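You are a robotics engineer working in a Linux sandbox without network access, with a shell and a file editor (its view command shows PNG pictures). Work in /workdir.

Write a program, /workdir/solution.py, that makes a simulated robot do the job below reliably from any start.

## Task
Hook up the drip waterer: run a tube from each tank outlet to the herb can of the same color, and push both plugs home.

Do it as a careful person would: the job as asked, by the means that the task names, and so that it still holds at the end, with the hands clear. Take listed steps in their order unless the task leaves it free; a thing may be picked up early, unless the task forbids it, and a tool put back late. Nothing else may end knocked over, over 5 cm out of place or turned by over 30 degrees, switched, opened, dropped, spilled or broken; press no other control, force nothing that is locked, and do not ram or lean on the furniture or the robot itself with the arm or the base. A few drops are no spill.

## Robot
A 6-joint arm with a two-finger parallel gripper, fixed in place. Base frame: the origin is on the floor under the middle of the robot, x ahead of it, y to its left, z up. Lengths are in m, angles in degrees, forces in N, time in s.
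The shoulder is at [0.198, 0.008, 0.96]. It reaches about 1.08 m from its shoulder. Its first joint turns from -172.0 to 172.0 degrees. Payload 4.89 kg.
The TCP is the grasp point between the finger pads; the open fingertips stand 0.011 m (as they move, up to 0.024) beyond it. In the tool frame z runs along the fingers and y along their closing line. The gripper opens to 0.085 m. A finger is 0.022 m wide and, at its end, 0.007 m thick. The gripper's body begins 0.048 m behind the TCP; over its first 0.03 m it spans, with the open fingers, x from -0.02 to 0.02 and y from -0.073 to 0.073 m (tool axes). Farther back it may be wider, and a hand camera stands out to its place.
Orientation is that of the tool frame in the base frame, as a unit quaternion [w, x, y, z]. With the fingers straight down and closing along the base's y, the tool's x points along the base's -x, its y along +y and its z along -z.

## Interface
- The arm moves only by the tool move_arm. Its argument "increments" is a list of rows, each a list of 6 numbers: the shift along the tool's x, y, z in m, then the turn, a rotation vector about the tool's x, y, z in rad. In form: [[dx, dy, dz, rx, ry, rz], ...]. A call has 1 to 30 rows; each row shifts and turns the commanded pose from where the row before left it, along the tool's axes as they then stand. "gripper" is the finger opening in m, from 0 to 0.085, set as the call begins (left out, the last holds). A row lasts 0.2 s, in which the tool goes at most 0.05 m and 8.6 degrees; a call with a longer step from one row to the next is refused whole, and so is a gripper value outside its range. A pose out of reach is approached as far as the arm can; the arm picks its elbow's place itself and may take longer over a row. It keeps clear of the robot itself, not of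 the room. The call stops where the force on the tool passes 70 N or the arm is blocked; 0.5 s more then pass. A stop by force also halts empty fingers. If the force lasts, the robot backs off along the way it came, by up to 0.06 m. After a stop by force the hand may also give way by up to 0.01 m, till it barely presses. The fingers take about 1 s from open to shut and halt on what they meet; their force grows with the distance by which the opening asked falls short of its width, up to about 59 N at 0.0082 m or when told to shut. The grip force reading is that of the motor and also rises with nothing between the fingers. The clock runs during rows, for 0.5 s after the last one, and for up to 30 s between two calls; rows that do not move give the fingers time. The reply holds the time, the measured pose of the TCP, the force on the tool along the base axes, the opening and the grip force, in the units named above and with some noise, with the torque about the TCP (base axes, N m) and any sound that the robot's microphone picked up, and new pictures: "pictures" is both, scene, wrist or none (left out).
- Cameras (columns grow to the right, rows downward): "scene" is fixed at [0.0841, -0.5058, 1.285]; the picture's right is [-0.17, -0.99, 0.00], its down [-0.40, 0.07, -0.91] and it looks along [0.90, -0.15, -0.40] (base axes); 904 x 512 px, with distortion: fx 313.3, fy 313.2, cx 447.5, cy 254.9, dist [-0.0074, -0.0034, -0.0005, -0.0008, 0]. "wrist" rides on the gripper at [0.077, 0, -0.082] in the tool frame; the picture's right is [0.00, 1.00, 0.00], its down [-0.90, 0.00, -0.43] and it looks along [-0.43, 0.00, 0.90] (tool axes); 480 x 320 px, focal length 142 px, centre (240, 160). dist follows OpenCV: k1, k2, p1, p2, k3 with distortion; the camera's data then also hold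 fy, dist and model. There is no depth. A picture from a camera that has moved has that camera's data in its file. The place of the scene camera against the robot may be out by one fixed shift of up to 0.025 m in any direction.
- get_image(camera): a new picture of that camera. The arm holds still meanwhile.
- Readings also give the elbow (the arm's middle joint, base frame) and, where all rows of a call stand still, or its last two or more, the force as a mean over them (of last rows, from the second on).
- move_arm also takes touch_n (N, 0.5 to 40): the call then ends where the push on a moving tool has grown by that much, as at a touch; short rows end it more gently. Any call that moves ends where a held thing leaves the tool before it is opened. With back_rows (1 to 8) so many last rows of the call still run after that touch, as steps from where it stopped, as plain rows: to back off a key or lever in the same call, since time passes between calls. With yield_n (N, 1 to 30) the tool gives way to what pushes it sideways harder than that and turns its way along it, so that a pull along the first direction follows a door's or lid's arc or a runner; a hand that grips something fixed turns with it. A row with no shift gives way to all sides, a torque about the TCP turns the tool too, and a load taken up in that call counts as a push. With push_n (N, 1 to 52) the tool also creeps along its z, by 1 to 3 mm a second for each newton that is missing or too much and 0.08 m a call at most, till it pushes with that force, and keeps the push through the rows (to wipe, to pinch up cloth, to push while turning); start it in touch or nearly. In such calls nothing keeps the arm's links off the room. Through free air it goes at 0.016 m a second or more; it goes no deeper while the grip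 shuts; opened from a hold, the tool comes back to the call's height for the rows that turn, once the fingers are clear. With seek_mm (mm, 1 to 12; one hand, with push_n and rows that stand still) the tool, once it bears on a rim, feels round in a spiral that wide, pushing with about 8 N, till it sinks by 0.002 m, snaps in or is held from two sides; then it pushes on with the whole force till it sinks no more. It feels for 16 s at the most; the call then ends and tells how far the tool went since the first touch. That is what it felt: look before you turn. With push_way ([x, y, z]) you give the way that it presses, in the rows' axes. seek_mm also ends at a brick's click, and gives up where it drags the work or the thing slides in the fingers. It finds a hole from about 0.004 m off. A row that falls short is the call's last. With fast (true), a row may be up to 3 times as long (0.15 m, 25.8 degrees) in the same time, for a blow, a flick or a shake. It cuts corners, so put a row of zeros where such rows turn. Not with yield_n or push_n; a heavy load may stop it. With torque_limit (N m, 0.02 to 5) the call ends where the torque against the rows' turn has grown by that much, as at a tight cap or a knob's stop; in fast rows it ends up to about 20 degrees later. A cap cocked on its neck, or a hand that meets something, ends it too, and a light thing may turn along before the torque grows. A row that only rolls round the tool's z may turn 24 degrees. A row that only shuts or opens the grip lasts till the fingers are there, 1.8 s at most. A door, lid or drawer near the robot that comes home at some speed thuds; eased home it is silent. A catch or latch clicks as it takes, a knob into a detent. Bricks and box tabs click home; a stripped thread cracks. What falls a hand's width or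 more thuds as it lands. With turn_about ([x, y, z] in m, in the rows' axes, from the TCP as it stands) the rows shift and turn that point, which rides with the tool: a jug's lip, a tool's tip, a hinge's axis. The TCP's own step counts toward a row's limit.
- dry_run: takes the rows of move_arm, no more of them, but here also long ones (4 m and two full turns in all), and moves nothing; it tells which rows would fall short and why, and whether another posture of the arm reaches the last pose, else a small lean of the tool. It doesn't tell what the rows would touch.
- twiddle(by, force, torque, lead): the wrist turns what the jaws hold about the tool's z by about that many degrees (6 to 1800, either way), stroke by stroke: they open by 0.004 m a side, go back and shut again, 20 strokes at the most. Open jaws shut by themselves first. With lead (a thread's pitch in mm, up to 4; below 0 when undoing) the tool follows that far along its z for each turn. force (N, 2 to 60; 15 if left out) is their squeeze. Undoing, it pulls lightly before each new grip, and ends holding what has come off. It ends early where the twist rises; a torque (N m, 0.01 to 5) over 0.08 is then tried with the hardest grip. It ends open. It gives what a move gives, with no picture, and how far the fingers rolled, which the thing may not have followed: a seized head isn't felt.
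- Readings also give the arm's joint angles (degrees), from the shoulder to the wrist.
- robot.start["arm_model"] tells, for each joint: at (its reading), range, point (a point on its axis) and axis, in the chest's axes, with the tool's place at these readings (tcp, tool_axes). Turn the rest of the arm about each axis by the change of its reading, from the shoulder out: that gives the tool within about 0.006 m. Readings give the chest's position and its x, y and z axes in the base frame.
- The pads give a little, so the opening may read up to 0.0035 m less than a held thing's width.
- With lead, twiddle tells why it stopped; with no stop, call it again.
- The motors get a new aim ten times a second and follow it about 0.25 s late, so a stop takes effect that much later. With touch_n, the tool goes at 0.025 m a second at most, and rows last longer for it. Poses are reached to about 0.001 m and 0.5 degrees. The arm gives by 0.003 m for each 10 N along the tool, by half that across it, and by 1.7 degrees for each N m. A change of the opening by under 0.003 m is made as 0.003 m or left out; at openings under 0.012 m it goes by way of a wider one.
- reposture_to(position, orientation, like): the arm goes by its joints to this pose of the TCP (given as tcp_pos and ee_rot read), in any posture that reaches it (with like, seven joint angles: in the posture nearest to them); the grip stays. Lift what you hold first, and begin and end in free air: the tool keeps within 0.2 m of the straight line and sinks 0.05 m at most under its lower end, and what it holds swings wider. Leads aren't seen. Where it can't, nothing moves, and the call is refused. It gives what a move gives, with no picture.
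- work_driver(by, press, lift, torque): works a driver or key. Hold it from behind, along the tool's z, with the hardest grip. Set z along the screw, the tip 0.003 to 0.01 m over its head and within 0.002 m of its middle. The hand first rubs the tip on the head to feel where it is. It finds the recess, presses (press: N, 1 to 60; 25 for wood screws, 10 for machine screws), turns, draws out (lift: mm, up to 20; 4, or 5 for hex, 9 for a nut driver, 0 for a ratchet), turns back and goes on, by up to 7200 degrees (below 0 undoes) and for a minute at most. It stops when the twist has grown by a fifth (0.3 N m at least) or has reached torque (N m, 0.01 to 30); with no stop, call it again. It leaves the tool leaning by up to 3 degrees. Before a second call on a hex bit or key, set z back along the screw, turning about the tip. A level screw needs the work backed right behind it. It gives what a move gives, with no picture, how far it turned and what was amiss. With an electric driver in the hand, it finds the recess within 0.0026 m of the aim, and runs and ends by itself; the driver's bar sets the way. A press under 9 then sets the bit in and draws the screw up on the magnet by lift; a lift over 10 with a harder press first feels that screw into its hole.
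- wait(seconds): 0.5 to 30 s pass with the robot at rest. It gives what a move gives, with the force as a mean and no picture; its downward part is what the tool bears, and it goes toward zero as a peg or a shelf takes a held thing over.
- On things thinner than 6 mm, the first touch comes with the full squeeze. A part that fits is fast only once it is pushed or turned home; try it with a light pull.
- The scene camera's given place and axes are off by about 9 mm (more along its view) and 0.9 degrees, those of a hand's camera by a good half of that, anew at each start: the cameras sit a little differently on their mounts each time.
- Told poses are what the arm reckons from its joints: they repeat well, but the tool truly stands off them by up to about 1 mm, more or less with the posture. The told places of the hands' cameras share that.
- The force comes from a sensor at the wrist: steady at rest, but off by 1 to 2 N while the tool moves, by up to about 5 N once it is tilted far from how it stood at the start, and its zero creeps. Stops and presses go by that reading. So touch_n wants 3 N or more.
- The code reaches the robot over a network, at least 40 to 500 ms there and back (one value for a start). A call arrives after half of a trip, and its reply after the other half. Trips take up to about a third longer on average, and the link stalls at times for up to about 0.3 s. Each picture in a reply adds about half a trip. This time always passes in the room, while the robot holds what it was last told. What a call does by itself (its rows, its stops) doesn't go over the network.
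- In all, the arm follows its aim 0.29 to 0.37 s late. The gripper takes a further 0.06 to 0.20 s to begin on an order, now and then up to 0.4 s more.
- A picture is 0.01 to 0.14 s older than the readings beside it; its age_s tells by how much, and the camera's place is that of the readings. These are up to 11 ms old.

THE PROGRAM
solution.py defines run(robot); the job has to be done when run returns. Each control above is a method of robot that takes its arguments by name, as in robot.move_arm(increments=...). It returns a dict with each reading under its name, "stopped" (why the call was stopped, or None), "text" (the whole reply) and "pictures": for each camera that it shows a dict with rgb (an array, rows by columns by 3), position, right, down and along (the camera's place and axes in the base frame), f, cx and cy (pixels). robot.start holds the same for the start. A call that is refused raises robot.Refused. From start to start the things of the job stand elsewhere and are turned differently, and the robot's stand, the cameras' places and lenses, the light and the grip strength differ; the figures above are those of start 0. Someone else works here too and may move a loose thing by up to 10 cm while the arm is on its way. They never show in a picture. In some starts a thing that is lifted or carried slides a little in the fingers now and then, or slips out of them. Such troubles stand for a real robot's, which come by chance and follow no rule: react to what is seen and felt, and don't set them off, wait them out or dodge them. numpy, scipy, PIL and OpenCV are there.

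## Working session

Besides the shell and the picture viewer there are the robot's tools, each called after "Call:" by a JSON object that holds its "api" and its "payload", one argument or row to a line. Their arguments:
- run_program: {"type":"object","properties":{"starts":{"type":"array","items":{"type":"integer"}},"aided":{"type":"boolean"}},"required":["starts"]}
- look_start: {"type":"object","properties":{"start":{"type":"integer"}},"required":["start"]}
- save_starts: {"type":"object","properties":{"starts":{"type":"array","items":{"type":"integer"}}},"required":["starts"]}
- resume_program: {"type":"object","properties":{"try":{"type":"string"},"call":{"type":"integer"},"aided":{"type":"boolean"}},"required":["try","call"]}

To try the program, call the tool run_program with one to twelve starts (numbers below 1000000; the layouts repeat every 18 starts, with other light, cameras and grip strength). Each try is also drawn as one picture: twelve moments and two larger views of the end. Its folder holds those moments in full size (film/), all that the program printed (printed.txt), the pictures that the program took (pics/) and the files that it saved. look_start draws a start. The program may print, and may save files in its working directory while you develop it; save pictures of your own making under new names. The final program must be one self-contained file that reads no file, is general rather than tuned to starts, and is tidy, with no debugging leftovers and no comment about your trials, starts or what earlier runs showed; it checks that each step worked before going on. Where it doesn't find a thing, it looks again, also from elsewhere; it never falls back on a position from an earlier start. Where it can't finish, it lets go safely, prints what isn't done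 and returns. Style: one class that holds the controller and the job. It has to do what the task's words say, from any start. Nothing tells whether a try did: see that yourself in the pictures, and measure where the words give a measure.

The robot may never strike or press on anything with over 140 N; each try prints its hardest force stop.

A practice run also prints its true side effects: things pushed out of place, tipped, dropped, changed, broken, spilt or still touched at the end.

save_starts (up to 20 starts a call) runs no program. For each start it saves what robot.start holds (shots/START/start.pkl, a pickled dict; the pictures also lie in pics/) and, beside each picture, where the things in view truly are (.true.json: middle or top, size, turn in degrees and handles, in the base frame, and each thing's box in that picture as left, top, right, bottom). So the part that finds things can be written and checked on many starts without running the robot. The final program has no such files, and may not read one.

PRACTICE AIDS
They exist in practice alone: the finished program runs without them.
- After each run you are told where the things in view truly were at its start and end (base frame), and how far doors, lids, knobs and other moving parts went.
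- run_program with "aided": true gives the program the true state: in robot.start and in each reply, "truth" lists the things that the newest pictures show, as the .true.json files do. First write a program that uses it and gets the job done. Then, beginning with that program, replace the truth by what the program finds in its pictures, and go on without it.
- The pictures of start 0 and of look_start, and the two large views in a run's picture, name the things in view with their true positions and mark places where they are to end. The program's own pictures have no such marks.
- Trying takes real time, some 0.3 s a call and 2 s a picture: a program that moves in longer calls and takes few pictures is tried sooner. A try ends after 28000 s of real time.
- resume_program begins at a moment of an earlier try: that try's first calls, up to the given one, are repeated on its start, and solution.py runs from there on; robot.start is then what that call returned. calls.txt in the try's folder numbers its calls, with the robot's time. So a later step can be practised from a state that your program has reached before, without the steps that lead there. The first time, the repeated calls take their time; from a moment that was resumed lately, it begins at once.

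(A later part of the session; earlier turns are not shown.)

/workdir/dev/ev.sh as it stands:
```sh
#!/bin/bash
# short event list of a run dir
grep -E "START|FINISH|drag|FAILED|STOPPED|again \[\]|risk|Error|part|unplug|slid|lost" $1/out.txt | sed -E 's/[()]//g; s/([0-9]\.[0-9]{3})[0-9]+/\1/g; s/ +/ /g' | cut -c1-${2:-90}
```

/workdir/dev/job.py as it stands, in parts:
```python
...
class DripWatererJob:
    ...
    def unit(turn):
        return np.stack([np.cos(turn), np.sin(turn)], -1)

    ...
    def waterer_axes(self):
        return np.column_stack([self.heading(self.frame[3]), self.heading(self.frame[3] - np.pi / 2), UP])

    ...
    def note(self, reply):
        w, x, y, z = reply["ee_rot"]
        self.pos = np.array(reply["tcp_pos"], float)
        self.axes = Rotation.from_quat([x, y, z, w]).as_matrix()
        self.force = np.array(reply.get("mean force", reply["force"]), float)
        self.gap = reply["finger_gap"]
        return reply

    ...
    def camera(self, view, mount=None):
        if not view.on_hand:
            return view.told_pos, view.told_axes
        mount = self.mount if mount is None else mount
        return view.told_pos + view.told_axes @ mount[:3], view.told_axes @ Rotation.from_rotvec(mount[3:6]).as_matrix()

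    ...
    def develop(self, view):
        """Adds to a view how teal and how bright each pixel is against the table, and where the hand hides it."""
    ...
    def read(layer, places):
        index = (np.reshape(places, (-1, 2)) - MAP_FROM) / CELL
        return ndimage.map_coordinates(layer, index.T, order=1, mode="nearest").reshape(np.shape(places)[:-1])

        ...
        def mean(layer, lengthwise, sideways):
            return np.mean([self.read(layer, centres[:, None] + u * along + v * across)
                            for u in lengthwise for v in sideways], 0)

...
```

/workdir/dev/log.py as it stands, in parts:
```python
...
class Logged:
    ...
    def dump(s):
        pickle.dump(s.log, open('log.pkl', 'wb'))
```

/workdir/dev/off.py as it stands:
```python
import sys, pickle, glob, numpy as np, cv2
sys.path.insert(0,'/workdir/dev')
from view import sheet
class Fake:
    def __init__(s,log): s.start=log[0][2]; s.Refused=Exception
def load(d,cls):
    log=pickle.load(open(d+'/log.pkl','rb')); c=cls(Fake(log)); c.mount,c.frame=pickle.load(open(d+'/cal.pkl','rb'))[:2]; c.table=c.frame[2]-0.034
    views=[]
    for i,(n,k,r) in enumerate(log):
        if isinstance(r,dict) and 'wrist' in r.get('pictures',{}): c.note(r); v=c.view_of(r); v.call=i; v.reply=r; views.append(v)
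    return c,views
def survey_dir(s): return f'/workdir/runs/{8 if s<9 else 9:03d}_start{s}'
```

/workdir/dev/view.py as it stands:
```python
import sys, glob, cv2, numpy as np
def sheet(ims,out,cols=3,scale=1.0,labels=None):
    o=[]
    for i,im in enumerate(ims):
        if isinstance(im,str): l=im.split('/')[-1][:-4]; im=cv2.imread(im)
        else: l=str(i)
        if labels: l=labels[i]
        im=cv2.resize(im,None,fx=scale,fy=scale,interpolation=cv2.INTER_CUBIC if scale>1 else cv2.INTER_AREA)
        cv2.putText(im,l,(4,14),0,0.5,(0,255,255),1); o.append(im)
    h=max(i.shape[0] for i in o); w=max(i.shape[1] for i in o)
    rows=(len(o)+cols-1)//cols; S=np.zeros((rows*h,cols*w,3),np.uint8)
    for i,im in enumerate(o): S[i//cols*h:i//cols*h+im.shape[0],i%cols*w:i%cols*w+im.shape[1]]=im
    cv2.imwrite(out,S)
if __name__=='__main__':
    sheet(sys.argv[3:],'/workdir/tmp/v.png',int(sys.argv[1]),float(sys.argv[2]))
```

View /workdir/tmp/v.png

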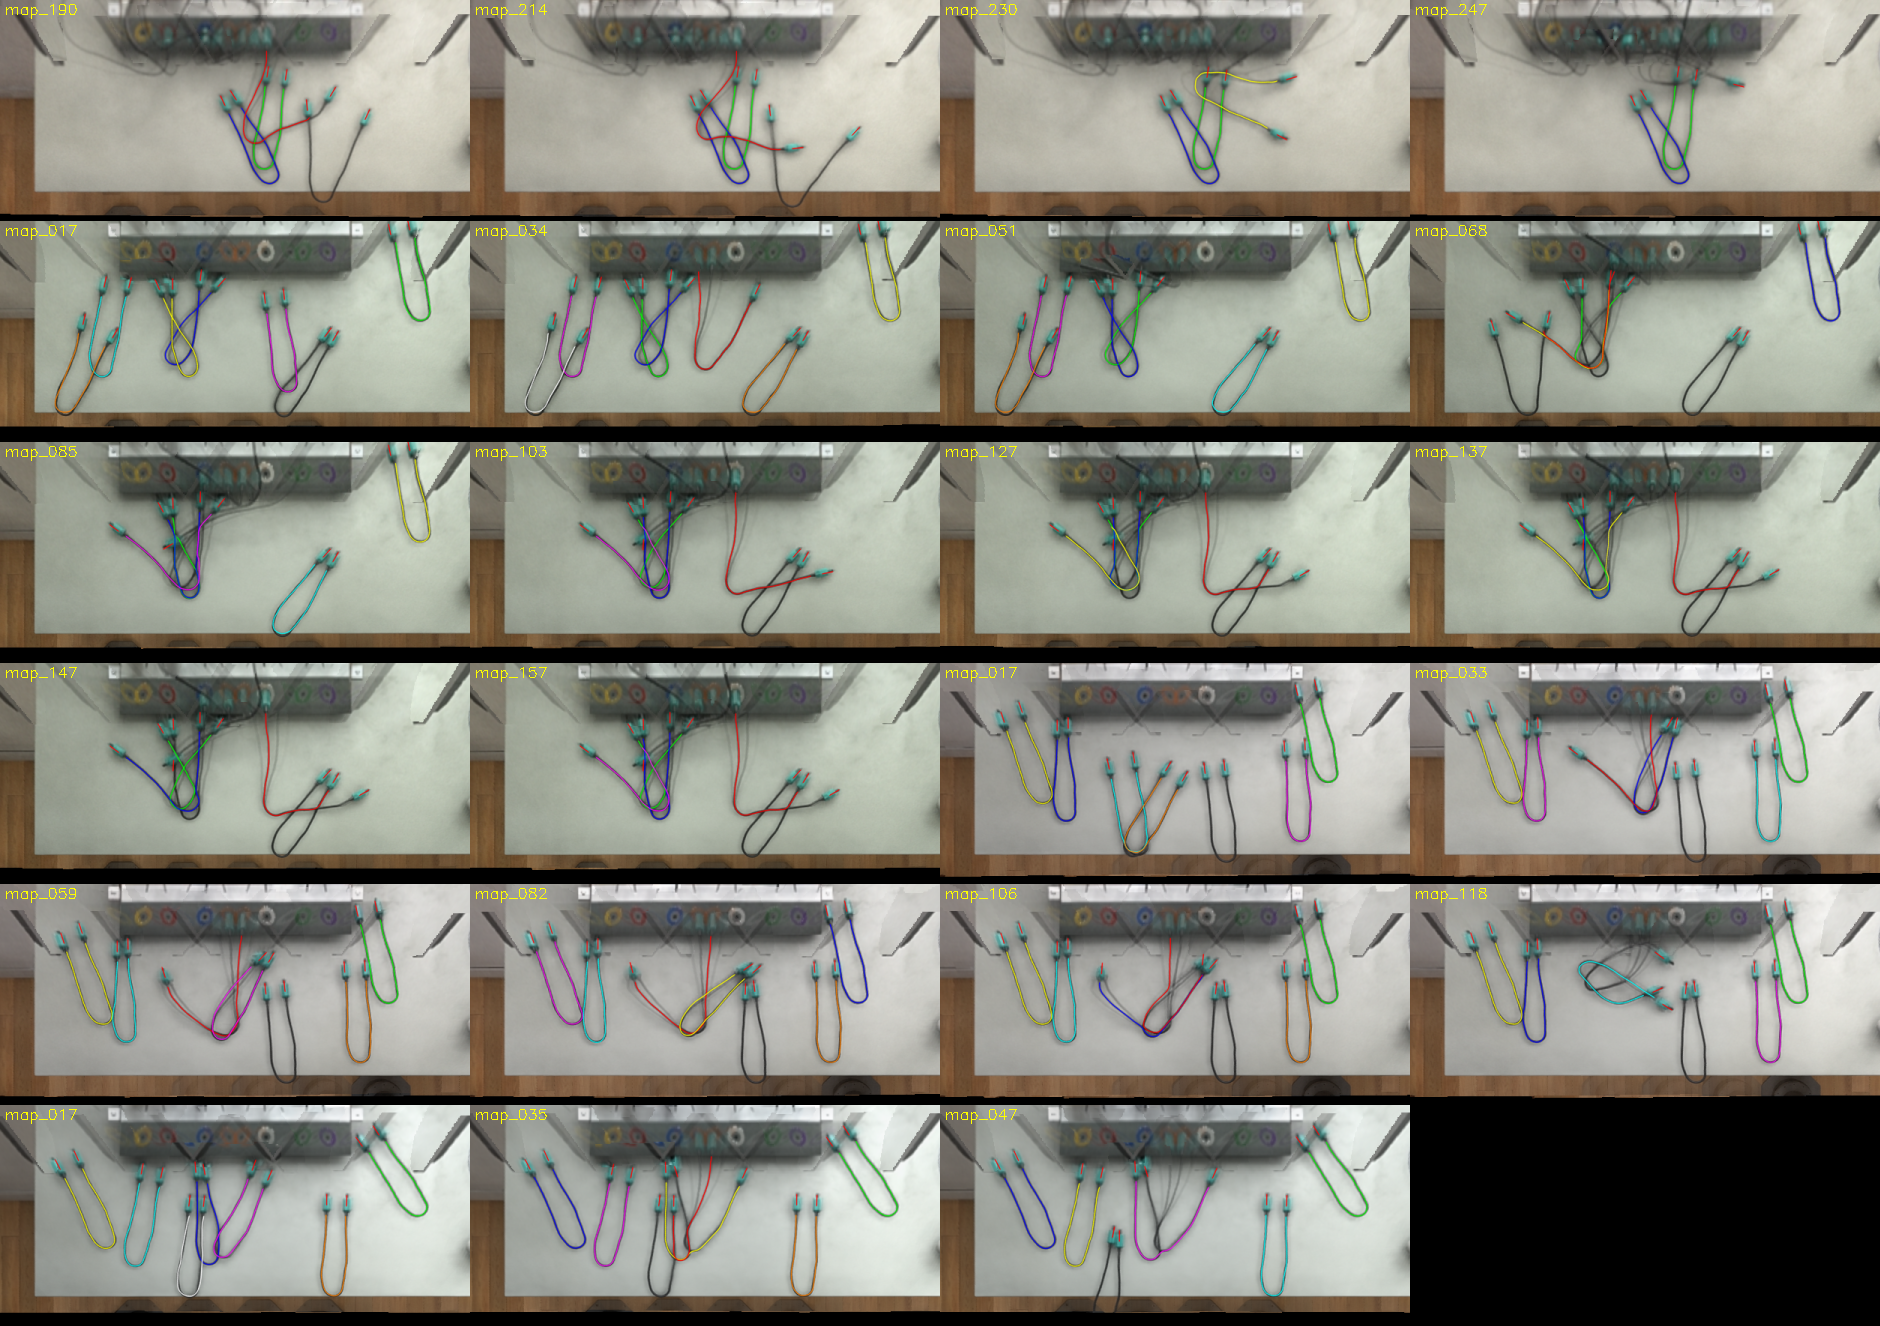

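```bash
cd /workdir
cat > tmp/inhand.py <<'E'
import sys,glob,re,pickle; sys.path.insert(0,'/workdir/dev')
from off import *
from job import *
np.set_printoptions(precision=1,suppress=True,linewidth=200)
out=[]
for d in sorted(glob.glob('/workdir/runs/01[01]_start*')):
    c,V=load(d,DripWatererJob); byc={v.call:v for v in V}
    L=open(d+'/out.txt').read().split('\n')
    ev=[]
    for i,l in enumerate(L):
        m=re.match(r'\[(\d+)\]  gap 0.01',l)
        if m and ' pick ' in L[i-2]: g=int(m[1])
        m=re.match(r'\[(\d+)\]  before (\d+)',l)
        if m:
            ok=False;F=0
            for k in L[i+1:]:
                if 'push' not in k: break
                ok|='snap' in k; F=float(k.split()[2])
            rec=dict(d=d,sock=int(m[2]),ok=ok,F=F,views=[])
            for call in (g,g+1,int(m[1])):
                v=byc.get(call)
                if v is None: continue
                c.note(v.reply); T=[t for t in v.reply.get('truth',[]) if t['name']=='tube plug']
                t=min(T,key=lambda t:np.linalg.norm(t['centre']-c.pos)) if T else None
                if t is not None and np.linalg.norm(t['centre']-c.pos)>0.04: t=None
                c.develop(v); rec['views'].append(dict(call=call,rgb=np.uint8(v.rgb),teal=v.teal,pos=c.pos,axes=c.axes,cam=c.camera(v),f=v.f,centre=v.centre,truth=t,gap=c.gap,frame=c.frame))
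            out.append(rec)
pickle.dump(out,open('/workdir/tmp/inhand.pkl','wb'))
print(len(out),sum(r['ok'] for r in out),'snapF',np.percentile([r['F'] for r in out if r['ok']],[0,25,50,75,95,100]))
def off(v):
    t=v['truth']
    if t is None: return None
    e=(np.array(t['centre'])-v['pos']); h=-v['axes'][:,0]*[1,1,0]; h/=np.linalg.norm(h)
    return np.r_[e@h*1e3,e[2]*1e3,t.get('tilt',90)]
A=np.array([off(r['views'][-1]) for r in out if r['ok'] and off(r['views'][-1]) is not None]); print(len(A),np.percentile(A,[0,5,50,95,100],axis=0))
for r in out:
    o=[off(v) for v in r['views']]
    if not r['ok'] or (o[0] is not None and o[-1] is not None and np.abs(o[0]-o[-1])[:2].max()>2): print(r['d'][-7:],r['sock'],r['ok'],[v['call'] for v in r['views']],*o,[v['gap'] for v in r['views']])
E
python3 tmp/inhand.py
```

```text
242 192 snapF [14.  21.5 25.  29.4 37.9 45.5]
136 [[  7.2 -21.6  78. ]
 [  8.4 -21.   88.8]
 [ 11.4 -19.8  90. ]
 [ 13.8 -18.6  91. ]
 [ 15.7 -16.   92. ]]
start12 13 False [107, 108, 110] None None None [0.0148, 0.0148, 0.0148]
start14 8 False [37, 38, 40] [ 10.3 -20.3  90. ] [  9.9 -19.7  90. ] [ 10.3 -20.2  90. ] [0.0148, 0.0148, 0.0148]
start14 8 False [63, 64, 66] [  6.6 -17.7  73. ] [  6.8 -17.5  73. ] [  6.8 -17.8  74. ] [0.0148, 0.0148, 0.0148]
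start14 8 False [86, 87, 89] [  5.2 -16.4  64. ] [  4.7 -16.6  64. ] [  4.7 -16.4  64. ] [0.0148, 0.0148, 0.0148]
start15 13 False [178, 179, 181] [  9.8 -15.6  94. ] [ 10.  -16.1  94. ] [ 10.  -16.2  94. ] [0.0148, 0.0148, 0.0148]
start15 13 False [200, 201, 203] [ 10.  -17.6  79. ] [  9.9 -18.2  79. ] [  9.7 -17.9  79. ] [0.0148, 0.0148, 0.0148]
start15 13 False [225, 226, 228] [  9.3 -18.2  84. ] [  9.  -18.3  83. ] [  8.9 -18.4  83. ] [0.0148, 0.0148, 0.0148]
_start2 7 False [193, 194, 214] [ 10.7 -20.2  90. ] [ 11.5 -20.   90. ] [ 11.2 -21.8  90. ] [0.0148, 0.0148, 0.0148]
_start2 7 False [237, 238, 240] [ 11.8 -19.2  90. ] [ 12.5 -19.6  90. ] [ 11.6 -19.9  90. ] [0.0148, 0.0148, 0.0148]
_start2 7 False [237, 238, 267] [ 11.8 -19.2  90. ] [ 12.5 -19.6  90. ] [  9.1 -17.5 105. ] [0.0148, 0.0148, 0.0148]
_start2 7 False [290, 291, 293] [ 10.  -16.2 106. ] [ 10.7 -16.7 105. ] [ 10.  -16.6 106. ] [0.0148, 0.0148, 0.0148]
_start2 7 False [316, 317, 319] [ 10.3 -15.6 111. ] [ 10.3 -16.2 111. ] [ 11.2 -16.2 111. ] [0.0148, 0.0148, 0.0148]
_start2 7 False [342, 343, 345] [ 10.8 -16.  116. ] [ 10.7 -15.6 116. ] [ 10.9 -15.8 116. ] [0.0148, 0.0148, 0.0148]
_start2 7 False [368, 369, 371] [ 11.2 -14.9 115. ] [ 11.1 -14.6 115. ] [ 11.7 -15.1 115. ] [0.0148, 0.0148, 0.0148]
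_start2 7 False [394, 395, 397] [ 12.  -14.9 114. ] [ 11.3 -15.2 114. ] [ 11.9 -15.1 114. ] [0.0148, 0.0148, 0.0148]
_start2 7 False [420, 421, 423] [ 10.6 -14.8 113. ] [ 10.5 -15.4 113. ] [ 10. -15. 113.] [0.0148, 0.0148, 0.0148]
_start2 7 False [446, 447, 449] [ 10.7 -14.8 112. ] [ 10.6 -14.5 111. ] [ 11.1 -15.  111. ] [0.0148, 0.0148, 0.0148]
_start2 7 False [472, 473, 475] [ 11.  -15.6 110. ] [ 11.5 -15.7 110. ] [ 11.  -15.5 110. ] [0.0148, 0.0148, 0.0148]
_start2 7 False [498, 499, 501] [ 10.3 -16.4 106. ] [ 10.7 -16.9 106. ] [ 11.  -16.9 106. ] [0.0148, 0.0148, 0.0148]
_start2 7 False [524, 525, 527] [  9.2 -15.8 105. ] [  9.9 -15.7 105. ] [ 10.  -16.2 105. ] [0.0148, 0.0148, 0.0148]
_start2 7 False [550, 551, 553] [  8.4 -17.3 104. ] [  8.8 -16.7 105. ] [  9.4 -16.8 105. ] [0.0148, 0.0148, 0.0148]
_start2 7 False [576, 577, 579] [  9.8 -17.6 104. ] [  9.1 -17.4 104. ] [  9.5 -17.3 104. ] [0.0148, 0.0148, 0.0148]
_start4 11 False [73, 74, 76] [ 12.3 -19.8  90. ] [ 12.1 -19.8  90. ] [ 13.  -20.3  89. ] [0.0148, 0.0148, 0.0148]
_start4 13 False [172, 173, 175] None None None [0.0148, 0.0148, 0.0148]
_start4 13 False [194, 195, 197] None None None [0.0148, 0.0148, 0.0148]
_start7 11 False [72, 73, 75] [ 11.3 -19.2  90. ] [ 11.2 -18.7  90. ] [ 11.6 -18.   90. ] [0.0148, 0.0148, 0.0148]
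_start7 13 False [142, 143, 145] [ 11.3 -17.   96. ] [ 11.9 -16.5  95. ] [ 12.5 -16.1  96. ] [0.0148, 0.0148, 0.0148]
_start7 13 False [168, 169, 171] [ 13.6 -19.5 101. ] [ 13.3 -19.3 101. ] [ 13.2 -18.8 101. ] [0.0148, 0.0148, 0.0148]
_start7 13 False [194, 195, 197] [ 11.5 -14.5 107. ] [ 10.7 -14.4 107. ] [ 10.9 -14.2 107. ] [0.0148, 0.0148, 0.0148]
_start7 13 False [220, 221, 223] [ 11.2 -14.9 107. ] [ 11.8 -14.7 107. ] [ 11.  -13.9 110. ] [0.0148, 0.0148, 0.0148]
_start7 13 False [244, 245, 247] [  9.6 -15.1 106. ] [  9.7 -15.6 106. ] [  9.9 -15.6 106. ] [0.0148, 0.0148, 0.0148]
_start7 13 False [270, 271, 273] [ 11.2 -15.  107. ] [ 10.5 -15.6 106. ] [ 11.6 -15.  107. ] [0.0148, 0.0148, 0.0148]
_start7 13 False [296, 297, 299] [  9.8 -15.5 107. ] [  9.8 -15.8 107. ] [  9.8 -15.1 107. ] [0.0148, 0.0148, 0.0148]
_start7 13 False [322, 323, 325] [ 10.4 -15.4 107. ] [ 11.2 -15.3 107. ] [ 10.9 -15.3 107. ] [0.0148, 0.0148, 0.0148]
_start7 13 False [348, 349, 351] [ 10.5 -14.9 107. ] [ 10.6 -14.8 107. ] [  9.9 -14.7 107. ] [0.0148, 0.0148, 0.0148]
_start7 13 False [374, 375, 377] [ 10.3 -15.2 107. ] [ 10.3 -15.8 107. ] [ 10.6 -14.9 107. ] [0.0148, 0.0148, 0.0148]
_start7 13 False [400, 401, 403] [ 10.5 -15.4 107. ] [ 10.7 -15.7 106. ] [ 11.  -14.9 109. ] [0.0148, 0.0148, 0.0148]
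_start7 13 False [426, 427, 429] [ 11.2 -15.  107. ] [ 10.3 -14.9 107. ] [ 10.5 -15.  107. ] [0.0148, 0.0148, 0.0148]
_start7 13 False [452, 453, 455] [ 11.  -15.1 107. ] [ 10.9 -15.4 107. ] [ 11.2 -15.2 107. ] [0.0148, 0.0148, 0.0148]
_start7 13 False [478, 479, 481] [ 10.1 -14.9 107. ] [ 10.7 -15.1 107. ] [ 10.4 -14.8 107. ] [0.0148, 0.0148, 0.0148]
_start7 13 False [504, 505, 507] [ 11.8 -15.1 107. ] [ 11.7 -15.1 106. ] [ 11.4 -14.8 106. ] [0.0148, 0.0148, 0.0148]
_start7 13 False [530, 531, 533] [ 11.2 -14.9 107. ] [ 13.3 -13.7 110. ] [ 13.5 -14.  110. ] [0.0148, 0.0144, 0.0148]
_start7 13 False [556, 557, 559] [ 10.7 -15.2 107. ] [ 10.6 -15.5 107. ] [ 10.8 -14.8 107. ] [0.0148, 0.0148, 0.0148]
_start7 13 False [582, 583, 585] [ 11.4 -14.9 107. ] [ 10.5 -15.2 106. ] [ 10.6 -15.3 107. ] [0.0148, 0.0148, 0.0148]
_start7 13 False [608, 609, 611] [  9.9 -15.2 106. ] [ 10.  -15.1 106. ] [ 10.1 -15.1 106. ] [0.0148, 0.0148, 0.0148]
_start7 13 False [634, 635, 637] [ 10.4 -15.1 107. ] [ 10.1 -15.8 106. ] [ 10.8 -15.1 107. ] [0.0148, 0.0148, 0.0148]
_start7 13 False [660, 661, 663] [  9.8 -14.9 107. ] [  9.8 -14.7 106. ] [ 10.8 -15.1 110. ] [0.0148, 0.0148, 0.0148]
_start7 13 False [686, 687, 689] [ 10.7 -15.1 107. ] [ 10.3 -15.3 107. ] [ 10.4 -14.9 107. ] [0.0148, 0.0148, 0.0148]
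_start7 13 False [712, 713, 715] [ 10.6 -15.8 107. ] [ 10.3 -15.5 107. ] [ 10.6 -15.6 107. ] [0.0148, 0.0148, 0.0148]
_start8 3 False [125, 126, 128] [ 10.5 -19.7  90. ] [ 10.5 -19.5  90. ] [ 10.7 -17.9  92. ] [0.0148, 0.0148, 0.0148]
```

```bash
cd /workdir && f(){ echo == $1; awk -v a=$2 -v b=$3 '{n=substr($1,2)+0} n>=a&&n<=b' runs/011_start$1/out.txt | grep -E "before|push|STOP" | cut -c1-100; }; f 14 40 47; f 2 195 222; f 4 76 80; f 4 175 179; f 7 75 83; f 8 128 135; f 12 110 115; cat runs/01[01]_start*/out.txt | grep snap | awk '{print $4}' | python3 -c "
import sys,numpy as np; x=np.array([float(l) for l in sys.stdin]); print(np.percentile(x,[0,5,25,50,75,95,100]))"
```

```text
== 14
[40]  before 8 0.0148 [-1.42  0.18 -1.77] [ 1.043  0.457 -0.815]
[41]   push 43.5135 -9.6578 [-43.514   7.388   5.06 ] None 0.0148
[42]   push 49.1837 -7.9579 [-49.184   7.233   2.72 ] None 0.0148
[43]   push 49.1125 -3.7578 [-49.112   8.593   1.24 ] None 0.0148
[44]   push 49.1933 -0.0576 [-49.193   7.673  -0.73 ] None 0.0148
[45]   push 49.4023 3.942 [-49.402   8.813  -1.18 ] None 0.0148
[46]   push 54.4326 5.5421 [-54.433   8.498  -0.4  ] None 0.0148
== 2
[196]  before 1 0.0148 [ 0.22  0.48 -0.03] [-0.435  0.139 -0.048]
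[197]   push 22.4724 -1.8804 [-22.472  -1.704   4.18 ] None 0.0148
[198]   push 19.8351 2.6451 [-19.835  -2.532   3.58 ] snap 0.0148
[209] STOPPED [-0.184 -0.008  0.01   1.99   0.314  0.   ] [-0.7  1.   2.2] stopped in row 5: the for
[214]  before 7 0.0148 [ 0.25  0.02 -0.1 ] [-0.158  0.362 -0.057]
[215]   push 40.4314 -7.4981 [-40.431   3.067   1.64 ] None 0.0148
[216]   push 42.2206 -3.8211 [-42.221   2.509  -0.46 ] None 0.0148
[217]   push 47.4387 -2.2655 [-47.439   3.402  -1.03 ] None 0.0148
[218]   push 48.1248 2.3307 [-48.125   2.872  -3.18 ] None 0.0148
[219]   push 48.3509 5.654 [-48.351   3.338  -2.92 ] None 0.0148
[220]   push 56.2636 7.4925 [-56.264   2.782  -1.7  ] None 0.0148
== 4
[76]  before 11 0.0148 [ 0.25 -0.26 -0.03] [-0.129 -0.546 -0.538]
[77]   push 48.3118 -9.3289 [-48.312  -2.526   5.71 ] None 0.0148
[78]   push 51.1619 -6.6287 [-51.162  -2.594   3.85 ] None 0.0148
== 4
[175]  before 13 0.0148 [ 0.42  0.04 -0.46] [-0.738  0.17  -0.338]
[176]   push 46.1206 -9.837 [-46.121  -0.797   2.62 ] None 0.0148
[177]   push 50.6109 -6.8372 [-50.611  -1.204   2.34 ] None 0.0148
== 7
[75]  before 11 0.0148 [ 0.46 -0.36 -1.09] [ 0.332 -0.06  -0.531]
[76]   push 47.7579 -9.7682 [-47.758  -8.405   5.87 ] None 0.0148
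[77]   push 50.0174 -6.8682 [-50.017  -7.823   4.67 ] None 0.0148
== 8
[128]  before 3 0.0148 [-1.37 -0.52  1.36] [ 0.388 -0.611  0.222]
[129]   push 44.8198 -8.4121 [-44.82   -1.097   3.41 ] None 0.0148
[130]   push 31.9103 0.3878 [-31.91    1.645  -6.35 ] None 0.0148
[131]   push 38.6104 0.5878 [-38.61    2.704  -5.03 ] None 0.0148
[132]   push 49.4704 0.8878 [-49.47    2.422  -3.36 ] None 0.0148
[133]   push 50.2603 4.9878 [-50.26    1.942  -3.51 ] None 0.0148
== 12
[110]  before 13 0.0148 [-0.19  0.75  0.32] [ 0.123 -0.337 -0.045]
[111]   push 48.6133 -10.1813 [-48.613  -7.052   4.42 ] None 0.0148
[112]   push 42.8363 -1.0596 [-42.836  -4.839   6.09 ] None 0.0148
[113]   push 44.6182 -0.7768 [-44.618  -4.188   6.27 ] None 0.0148
[114]   push 56.3703 -0.4232 [-56.37   -5.843   8.49 ] None 0.0148
[-3.7661   -0.663735  0.80395   1.89855   2.6084    3.644585  5.2486  ]
```

```bash
cd /workdir
python3 - <<'E'
import pickle,sys,re,glob; sys.path.insert(0,'/workdir/dev')
from off import *
from job import *
np.set_printoptions(precision=1,suppress=True,linewidth=200)
R=pickle.load(open('tmp/inhand.pkl','rb'))
V=[v for r in R for v in r['views'][1:] if v['truth']]
ims=[];lab=[]
for t,k in [(64,0),(73,0),(79,0),(83,0),(90,0),(90,41),(90,90),(90,141),(96,0),(101,0),(107,0),(116,0)]:
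    v=[v for v in V if abs(v['truth'].get('tilt',90)-t)<1][k]
    ims.append(v['rgb'][165:235,205:275,::-1].copy()); lab.append(f"{t}")
sheet(ims,'tmp/v.png',6,4,lab)
for d in sorted(glob.glob('runs/01[01]_start*')):
    log=pickle.load(open(d+'/log.pkl','rb')); c=DripWatererJob(Fake(log)); c.mount,c.frame=pickle.load(open(d+'/cal.pkl','rb'))
    o={}
    for l in open(d+'/out.txt'):
        m=re.match(r'\[(\d+)\]  before (\d+)',l)
        if m: s=int(m[2]); c.note(log[int(m[1])][2]); p0=c.pos; f0=c.force; e=np.array([float(x) for x in l.split('[')[-1].strip(' ]\n').split()])
        if 'snap' in l:
            c.note(log[int(l[1:l.index(']')])+1][2]); o[s]=np.r_[((c.pos-p0)*1e3+e)@c.waterer_axes(),(c.force-f0)@c.waterer_axes()][[1,2,4,5]]
    A=[np.array([v for k,v in o.items() if (k<7)==rail]) for rail in (1,0)]
    if len(A[1])>2: print(d[-7:],'rail',A[0].mean(0),A[0].std(0)[:2],'tank',A[1].mean(0),A[1].std(0)[:2])
E
```

```text
start10 rail [-1.1 -0.2 -2.8  0.2] [0.1 0.3] tank [-1.1 -0.4 -2.   0.5] [0.1 0.5]
start11 rail [ 0.4 -0.3  0.5 -0.4] [0.1 0.2] tank [ 0.4 -0.1  0.5 -0.3] [0.1 0.3]
start13 rail [1.  0.1 2.2 0.4] [0.1 0.2] tank [0.9 0.5 1.5 1. ] [0.1 0.4]
_start3 rail [ 0.8 -0.1  1.5 -0.1] [0.1 0.2] tank [0.6 0.  2.  0.4] [0.1 0.4]
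_start6 rail [ 0.8 -0.   2.1  0.8] [0.1 0.2] tank [ 0.7 -0.1  2.   0.2] [0.2 0.1]
_start9 rail [ 0.1 -0.2  0.2  0.2] [0.1 0.3] tank [-0.1 -0.5 -0.1 -0.9] [0.2 0.9]
_start0 rail [ 0.9  0.   3.1 -0.6] [0.1 0.3] tank [ 0.9 -0.2  2.2 -0.3] [0.1 0.6]
_start1 rail [ 0.   0.1 -0.5  0.1] [0.1 0. ] tank [ 0.  -0.2  0.2  0.5] [0.1 0.4]
start15 rail [ 0.2 -0.5 -0.2  0.1] [0.2 0.8] tank [ 0.2  0.1 -0.1  1.2] [0.1 0.5]
start16 rail [-1.   0.  -2.2  0.2] [0.2 0.4] tank [-1.1  0.1 -2.6  0.9] [0.2 0.2]
_start2 rail [-1.  -0.2 -2.9 -0.1] [0.1 0.5] tank [-1.1  0.  -3.5  0.9] [0.1 0.1]
_start4 rail [-0.9 -0.1 -2.2  0.5] [0.1 0.2] tank [-0.9  0.3 -2.   0.8] [0.1 0.7]
_start5 rail [ 0.3 -0.1  0.2  0.4] [0.2 0.4] tank [0.3 0.1 0.7 0.7] [0.2 0.2]
_start8 rail [ 0.9 -0.   2.2  0.4] [0.1 0.5] tank [ 1.  -0.3  2.4 -0.3] [0.2 0.3]
```

View /workdir/tmp/v.png

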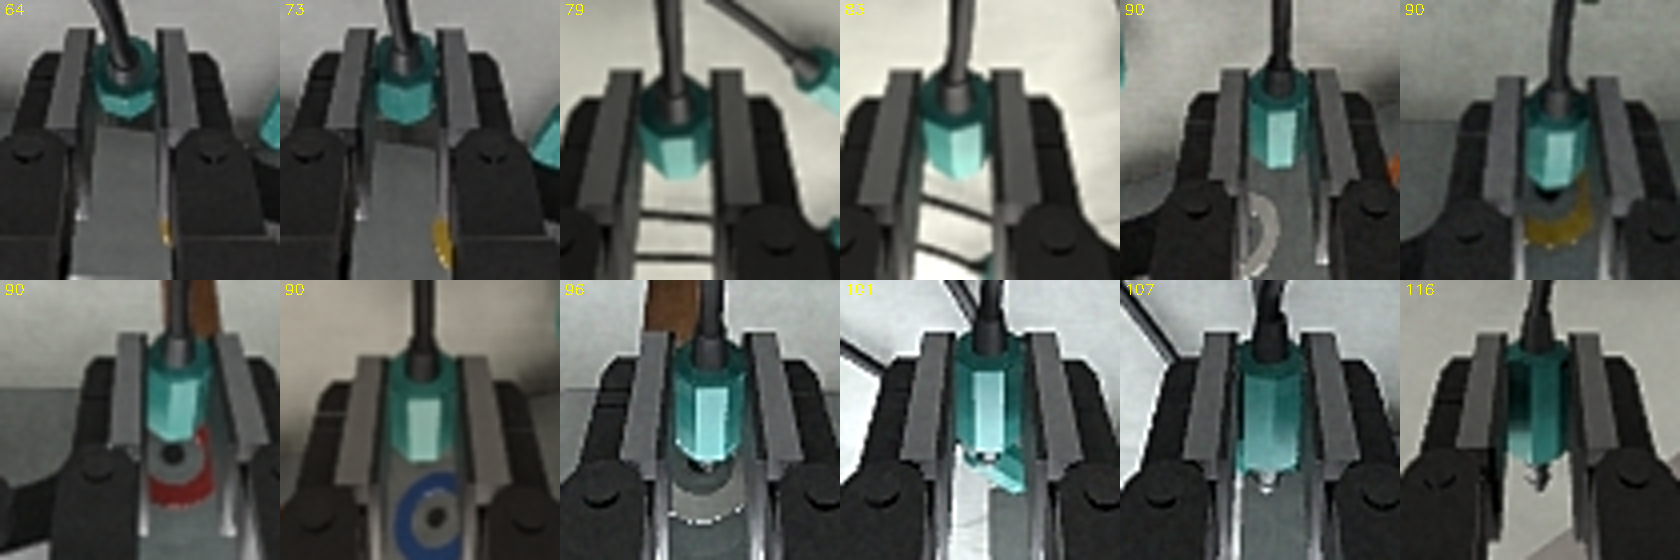

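```bash
cd /workdir; wc -l dev/parts/*.py; cat dev/build.sh dev/tail_dev.py dev/off.py dev/ev.sh
```

```text
  113 dev/parts/00_head.py
   91 dev/parts/10_motion.py
   39 dev/parts/20_camera.py
  164 dev/parts/30_survey.py
  195 dev/parts/40_table.py
  144 dev/parts/50_plan.py
  130 dev/parts/60_act.py
   45 dev/parts/70_job.py
  921 total
#!/bin/bash
cd /workdir && cat dev/parts/*.py dev/tail_dev.py > dev/job.py && python3 -m py_compile dev/job.py && cp dev/job.py solution.py

    def say(self, *words):
        with np.printoptions(precision=3, suppress=True, linewidth=220):
            words = [round(float(w), 4) if isinstance(w, (float, np.floating)) else w for w in words]
            text = " ".join(str(w) for w in words).replace("np.float64", "").replace("array", "").replace("\n", "")
        print(f"[{len(getattr(self.robot, 'log', [0])) - 1}]", text, file=open("out.txt", "a"))

    def show(self, scene, costs, pairs):
        M = scene.maps
        w = sum(m.sharp for m in M) + 1e-9
        grid = self.spot(*self.map_grid(), TUBE_RADIUS)
        im = sum(self.sample(m.view, grid) * m.sharp[..., None] for m in M) / w[..., None]
        im = np.uint8(im[..., ::-1]).copy()
        px = lambda p: np.int32(np.round((np.asarray(p) - MAP_FROM) / CELL * 16))[..., ::-1]
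        plugs = scene.loose + ([scene.seated] if scene.seated else [])
        cols = [(0, 255, 0), (255, 0, 0), (0, 255, 255), (255, 0, 255), (255, 255, 0), (0, 128, 255), (255, 255, 255)]
        for k, (i, j) in enumerate(pairs):
            if plugs[i].course is not None:
                cv2.polylines(im, [px(plugs[i].course)], False, (0, 0, 255) if plugs[j] is scene.seated else cols[k % 7], 1, cv2.LINE_AA, 4)
        for p in scene.loose:
            cv2.line(im, px(p.at), px(p.at + .022 * self.unit(p.turn)), (0, 0, 255), 1, cv2.LINE_AA, 4)
        n = len(getattr(self.robot, 'log', [0])) - 1
        scene.picture = im[::-1][40:335, 20:-20].copy()
        cv2.imwrite(f"map_{n:03d}.png", scene.picture)
        self.say("look", len(scene.loose), "costs", np.round([costs[p] for p in pairs]), "doubt", np.round([plugs[i].doubt for i, j in pairs], 1))


import pickle, time, traceback


class Logged:
    def __init__(s, robot):
        s.robot = robot; s.start = robot.start; s.Refused = robot.Refused; s.log = [('start', {}, robot.start)]

    def __getattr__(s, name):
        def call(**kw):
            r = getattr(s.robot, name)(**kw); s.log.append((name, kw, r)); return r
        return call


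def run(robot):
    L = Logged(robot)
    job = DripWatererJob(L)
    try:
        job.work()
    except Exception:
        job.say(traceback.format_exc().replace("\n", " | ")); print(traceback.format_exc()[-300:])
    finally:
        pickle.dump(L.log, open('log.pkl', 'wb')); pickle.dump((job.mount, job.frame), open('cal.pkl', 'wb'))
import sys, pickle, glob, numpy as np, cv2
sys.path.insert(0,'/workdir/dev')
from view import sheet
class Fake:
    def __init__(s,log): s.start=log[0][2]; s.Refused=Exception
def load(d,cls):
    log=pickle.load(open(d+'/log.pkl','rb')); c=cls(Fake(log)); c.mount,c.frame=pickle.load(open(d+'/cal.pkl','rb'))[:2]; c.table=c.frame[2]-0.034
    views=[]
    for i,(n,k,r) in enumerate(log):
        if isinstance(r,dict) and 'wrist' in r.get('pictures',{}): c.note(r); v=c.view_of(r); v.call=i; v.reply=r; views.append(v)
    return c,views
def survey_dir(s): return f'/workdir/runs/{8 if s<9 else 9:03d}_start{s}'
#!/bin/bash
# short event list of a run dir
grep -E "START|FINISH|drag|FAILED|STOPPED|again \[\]|risk|Error|part|unplug|slid|lost" $1/out.txt | sed -E 's/[()]//g; s/([0-9]\.[0-9]{3})[0-9]+/\1/g; s/ +/ /g' | cut -c1-${2:-90}
```

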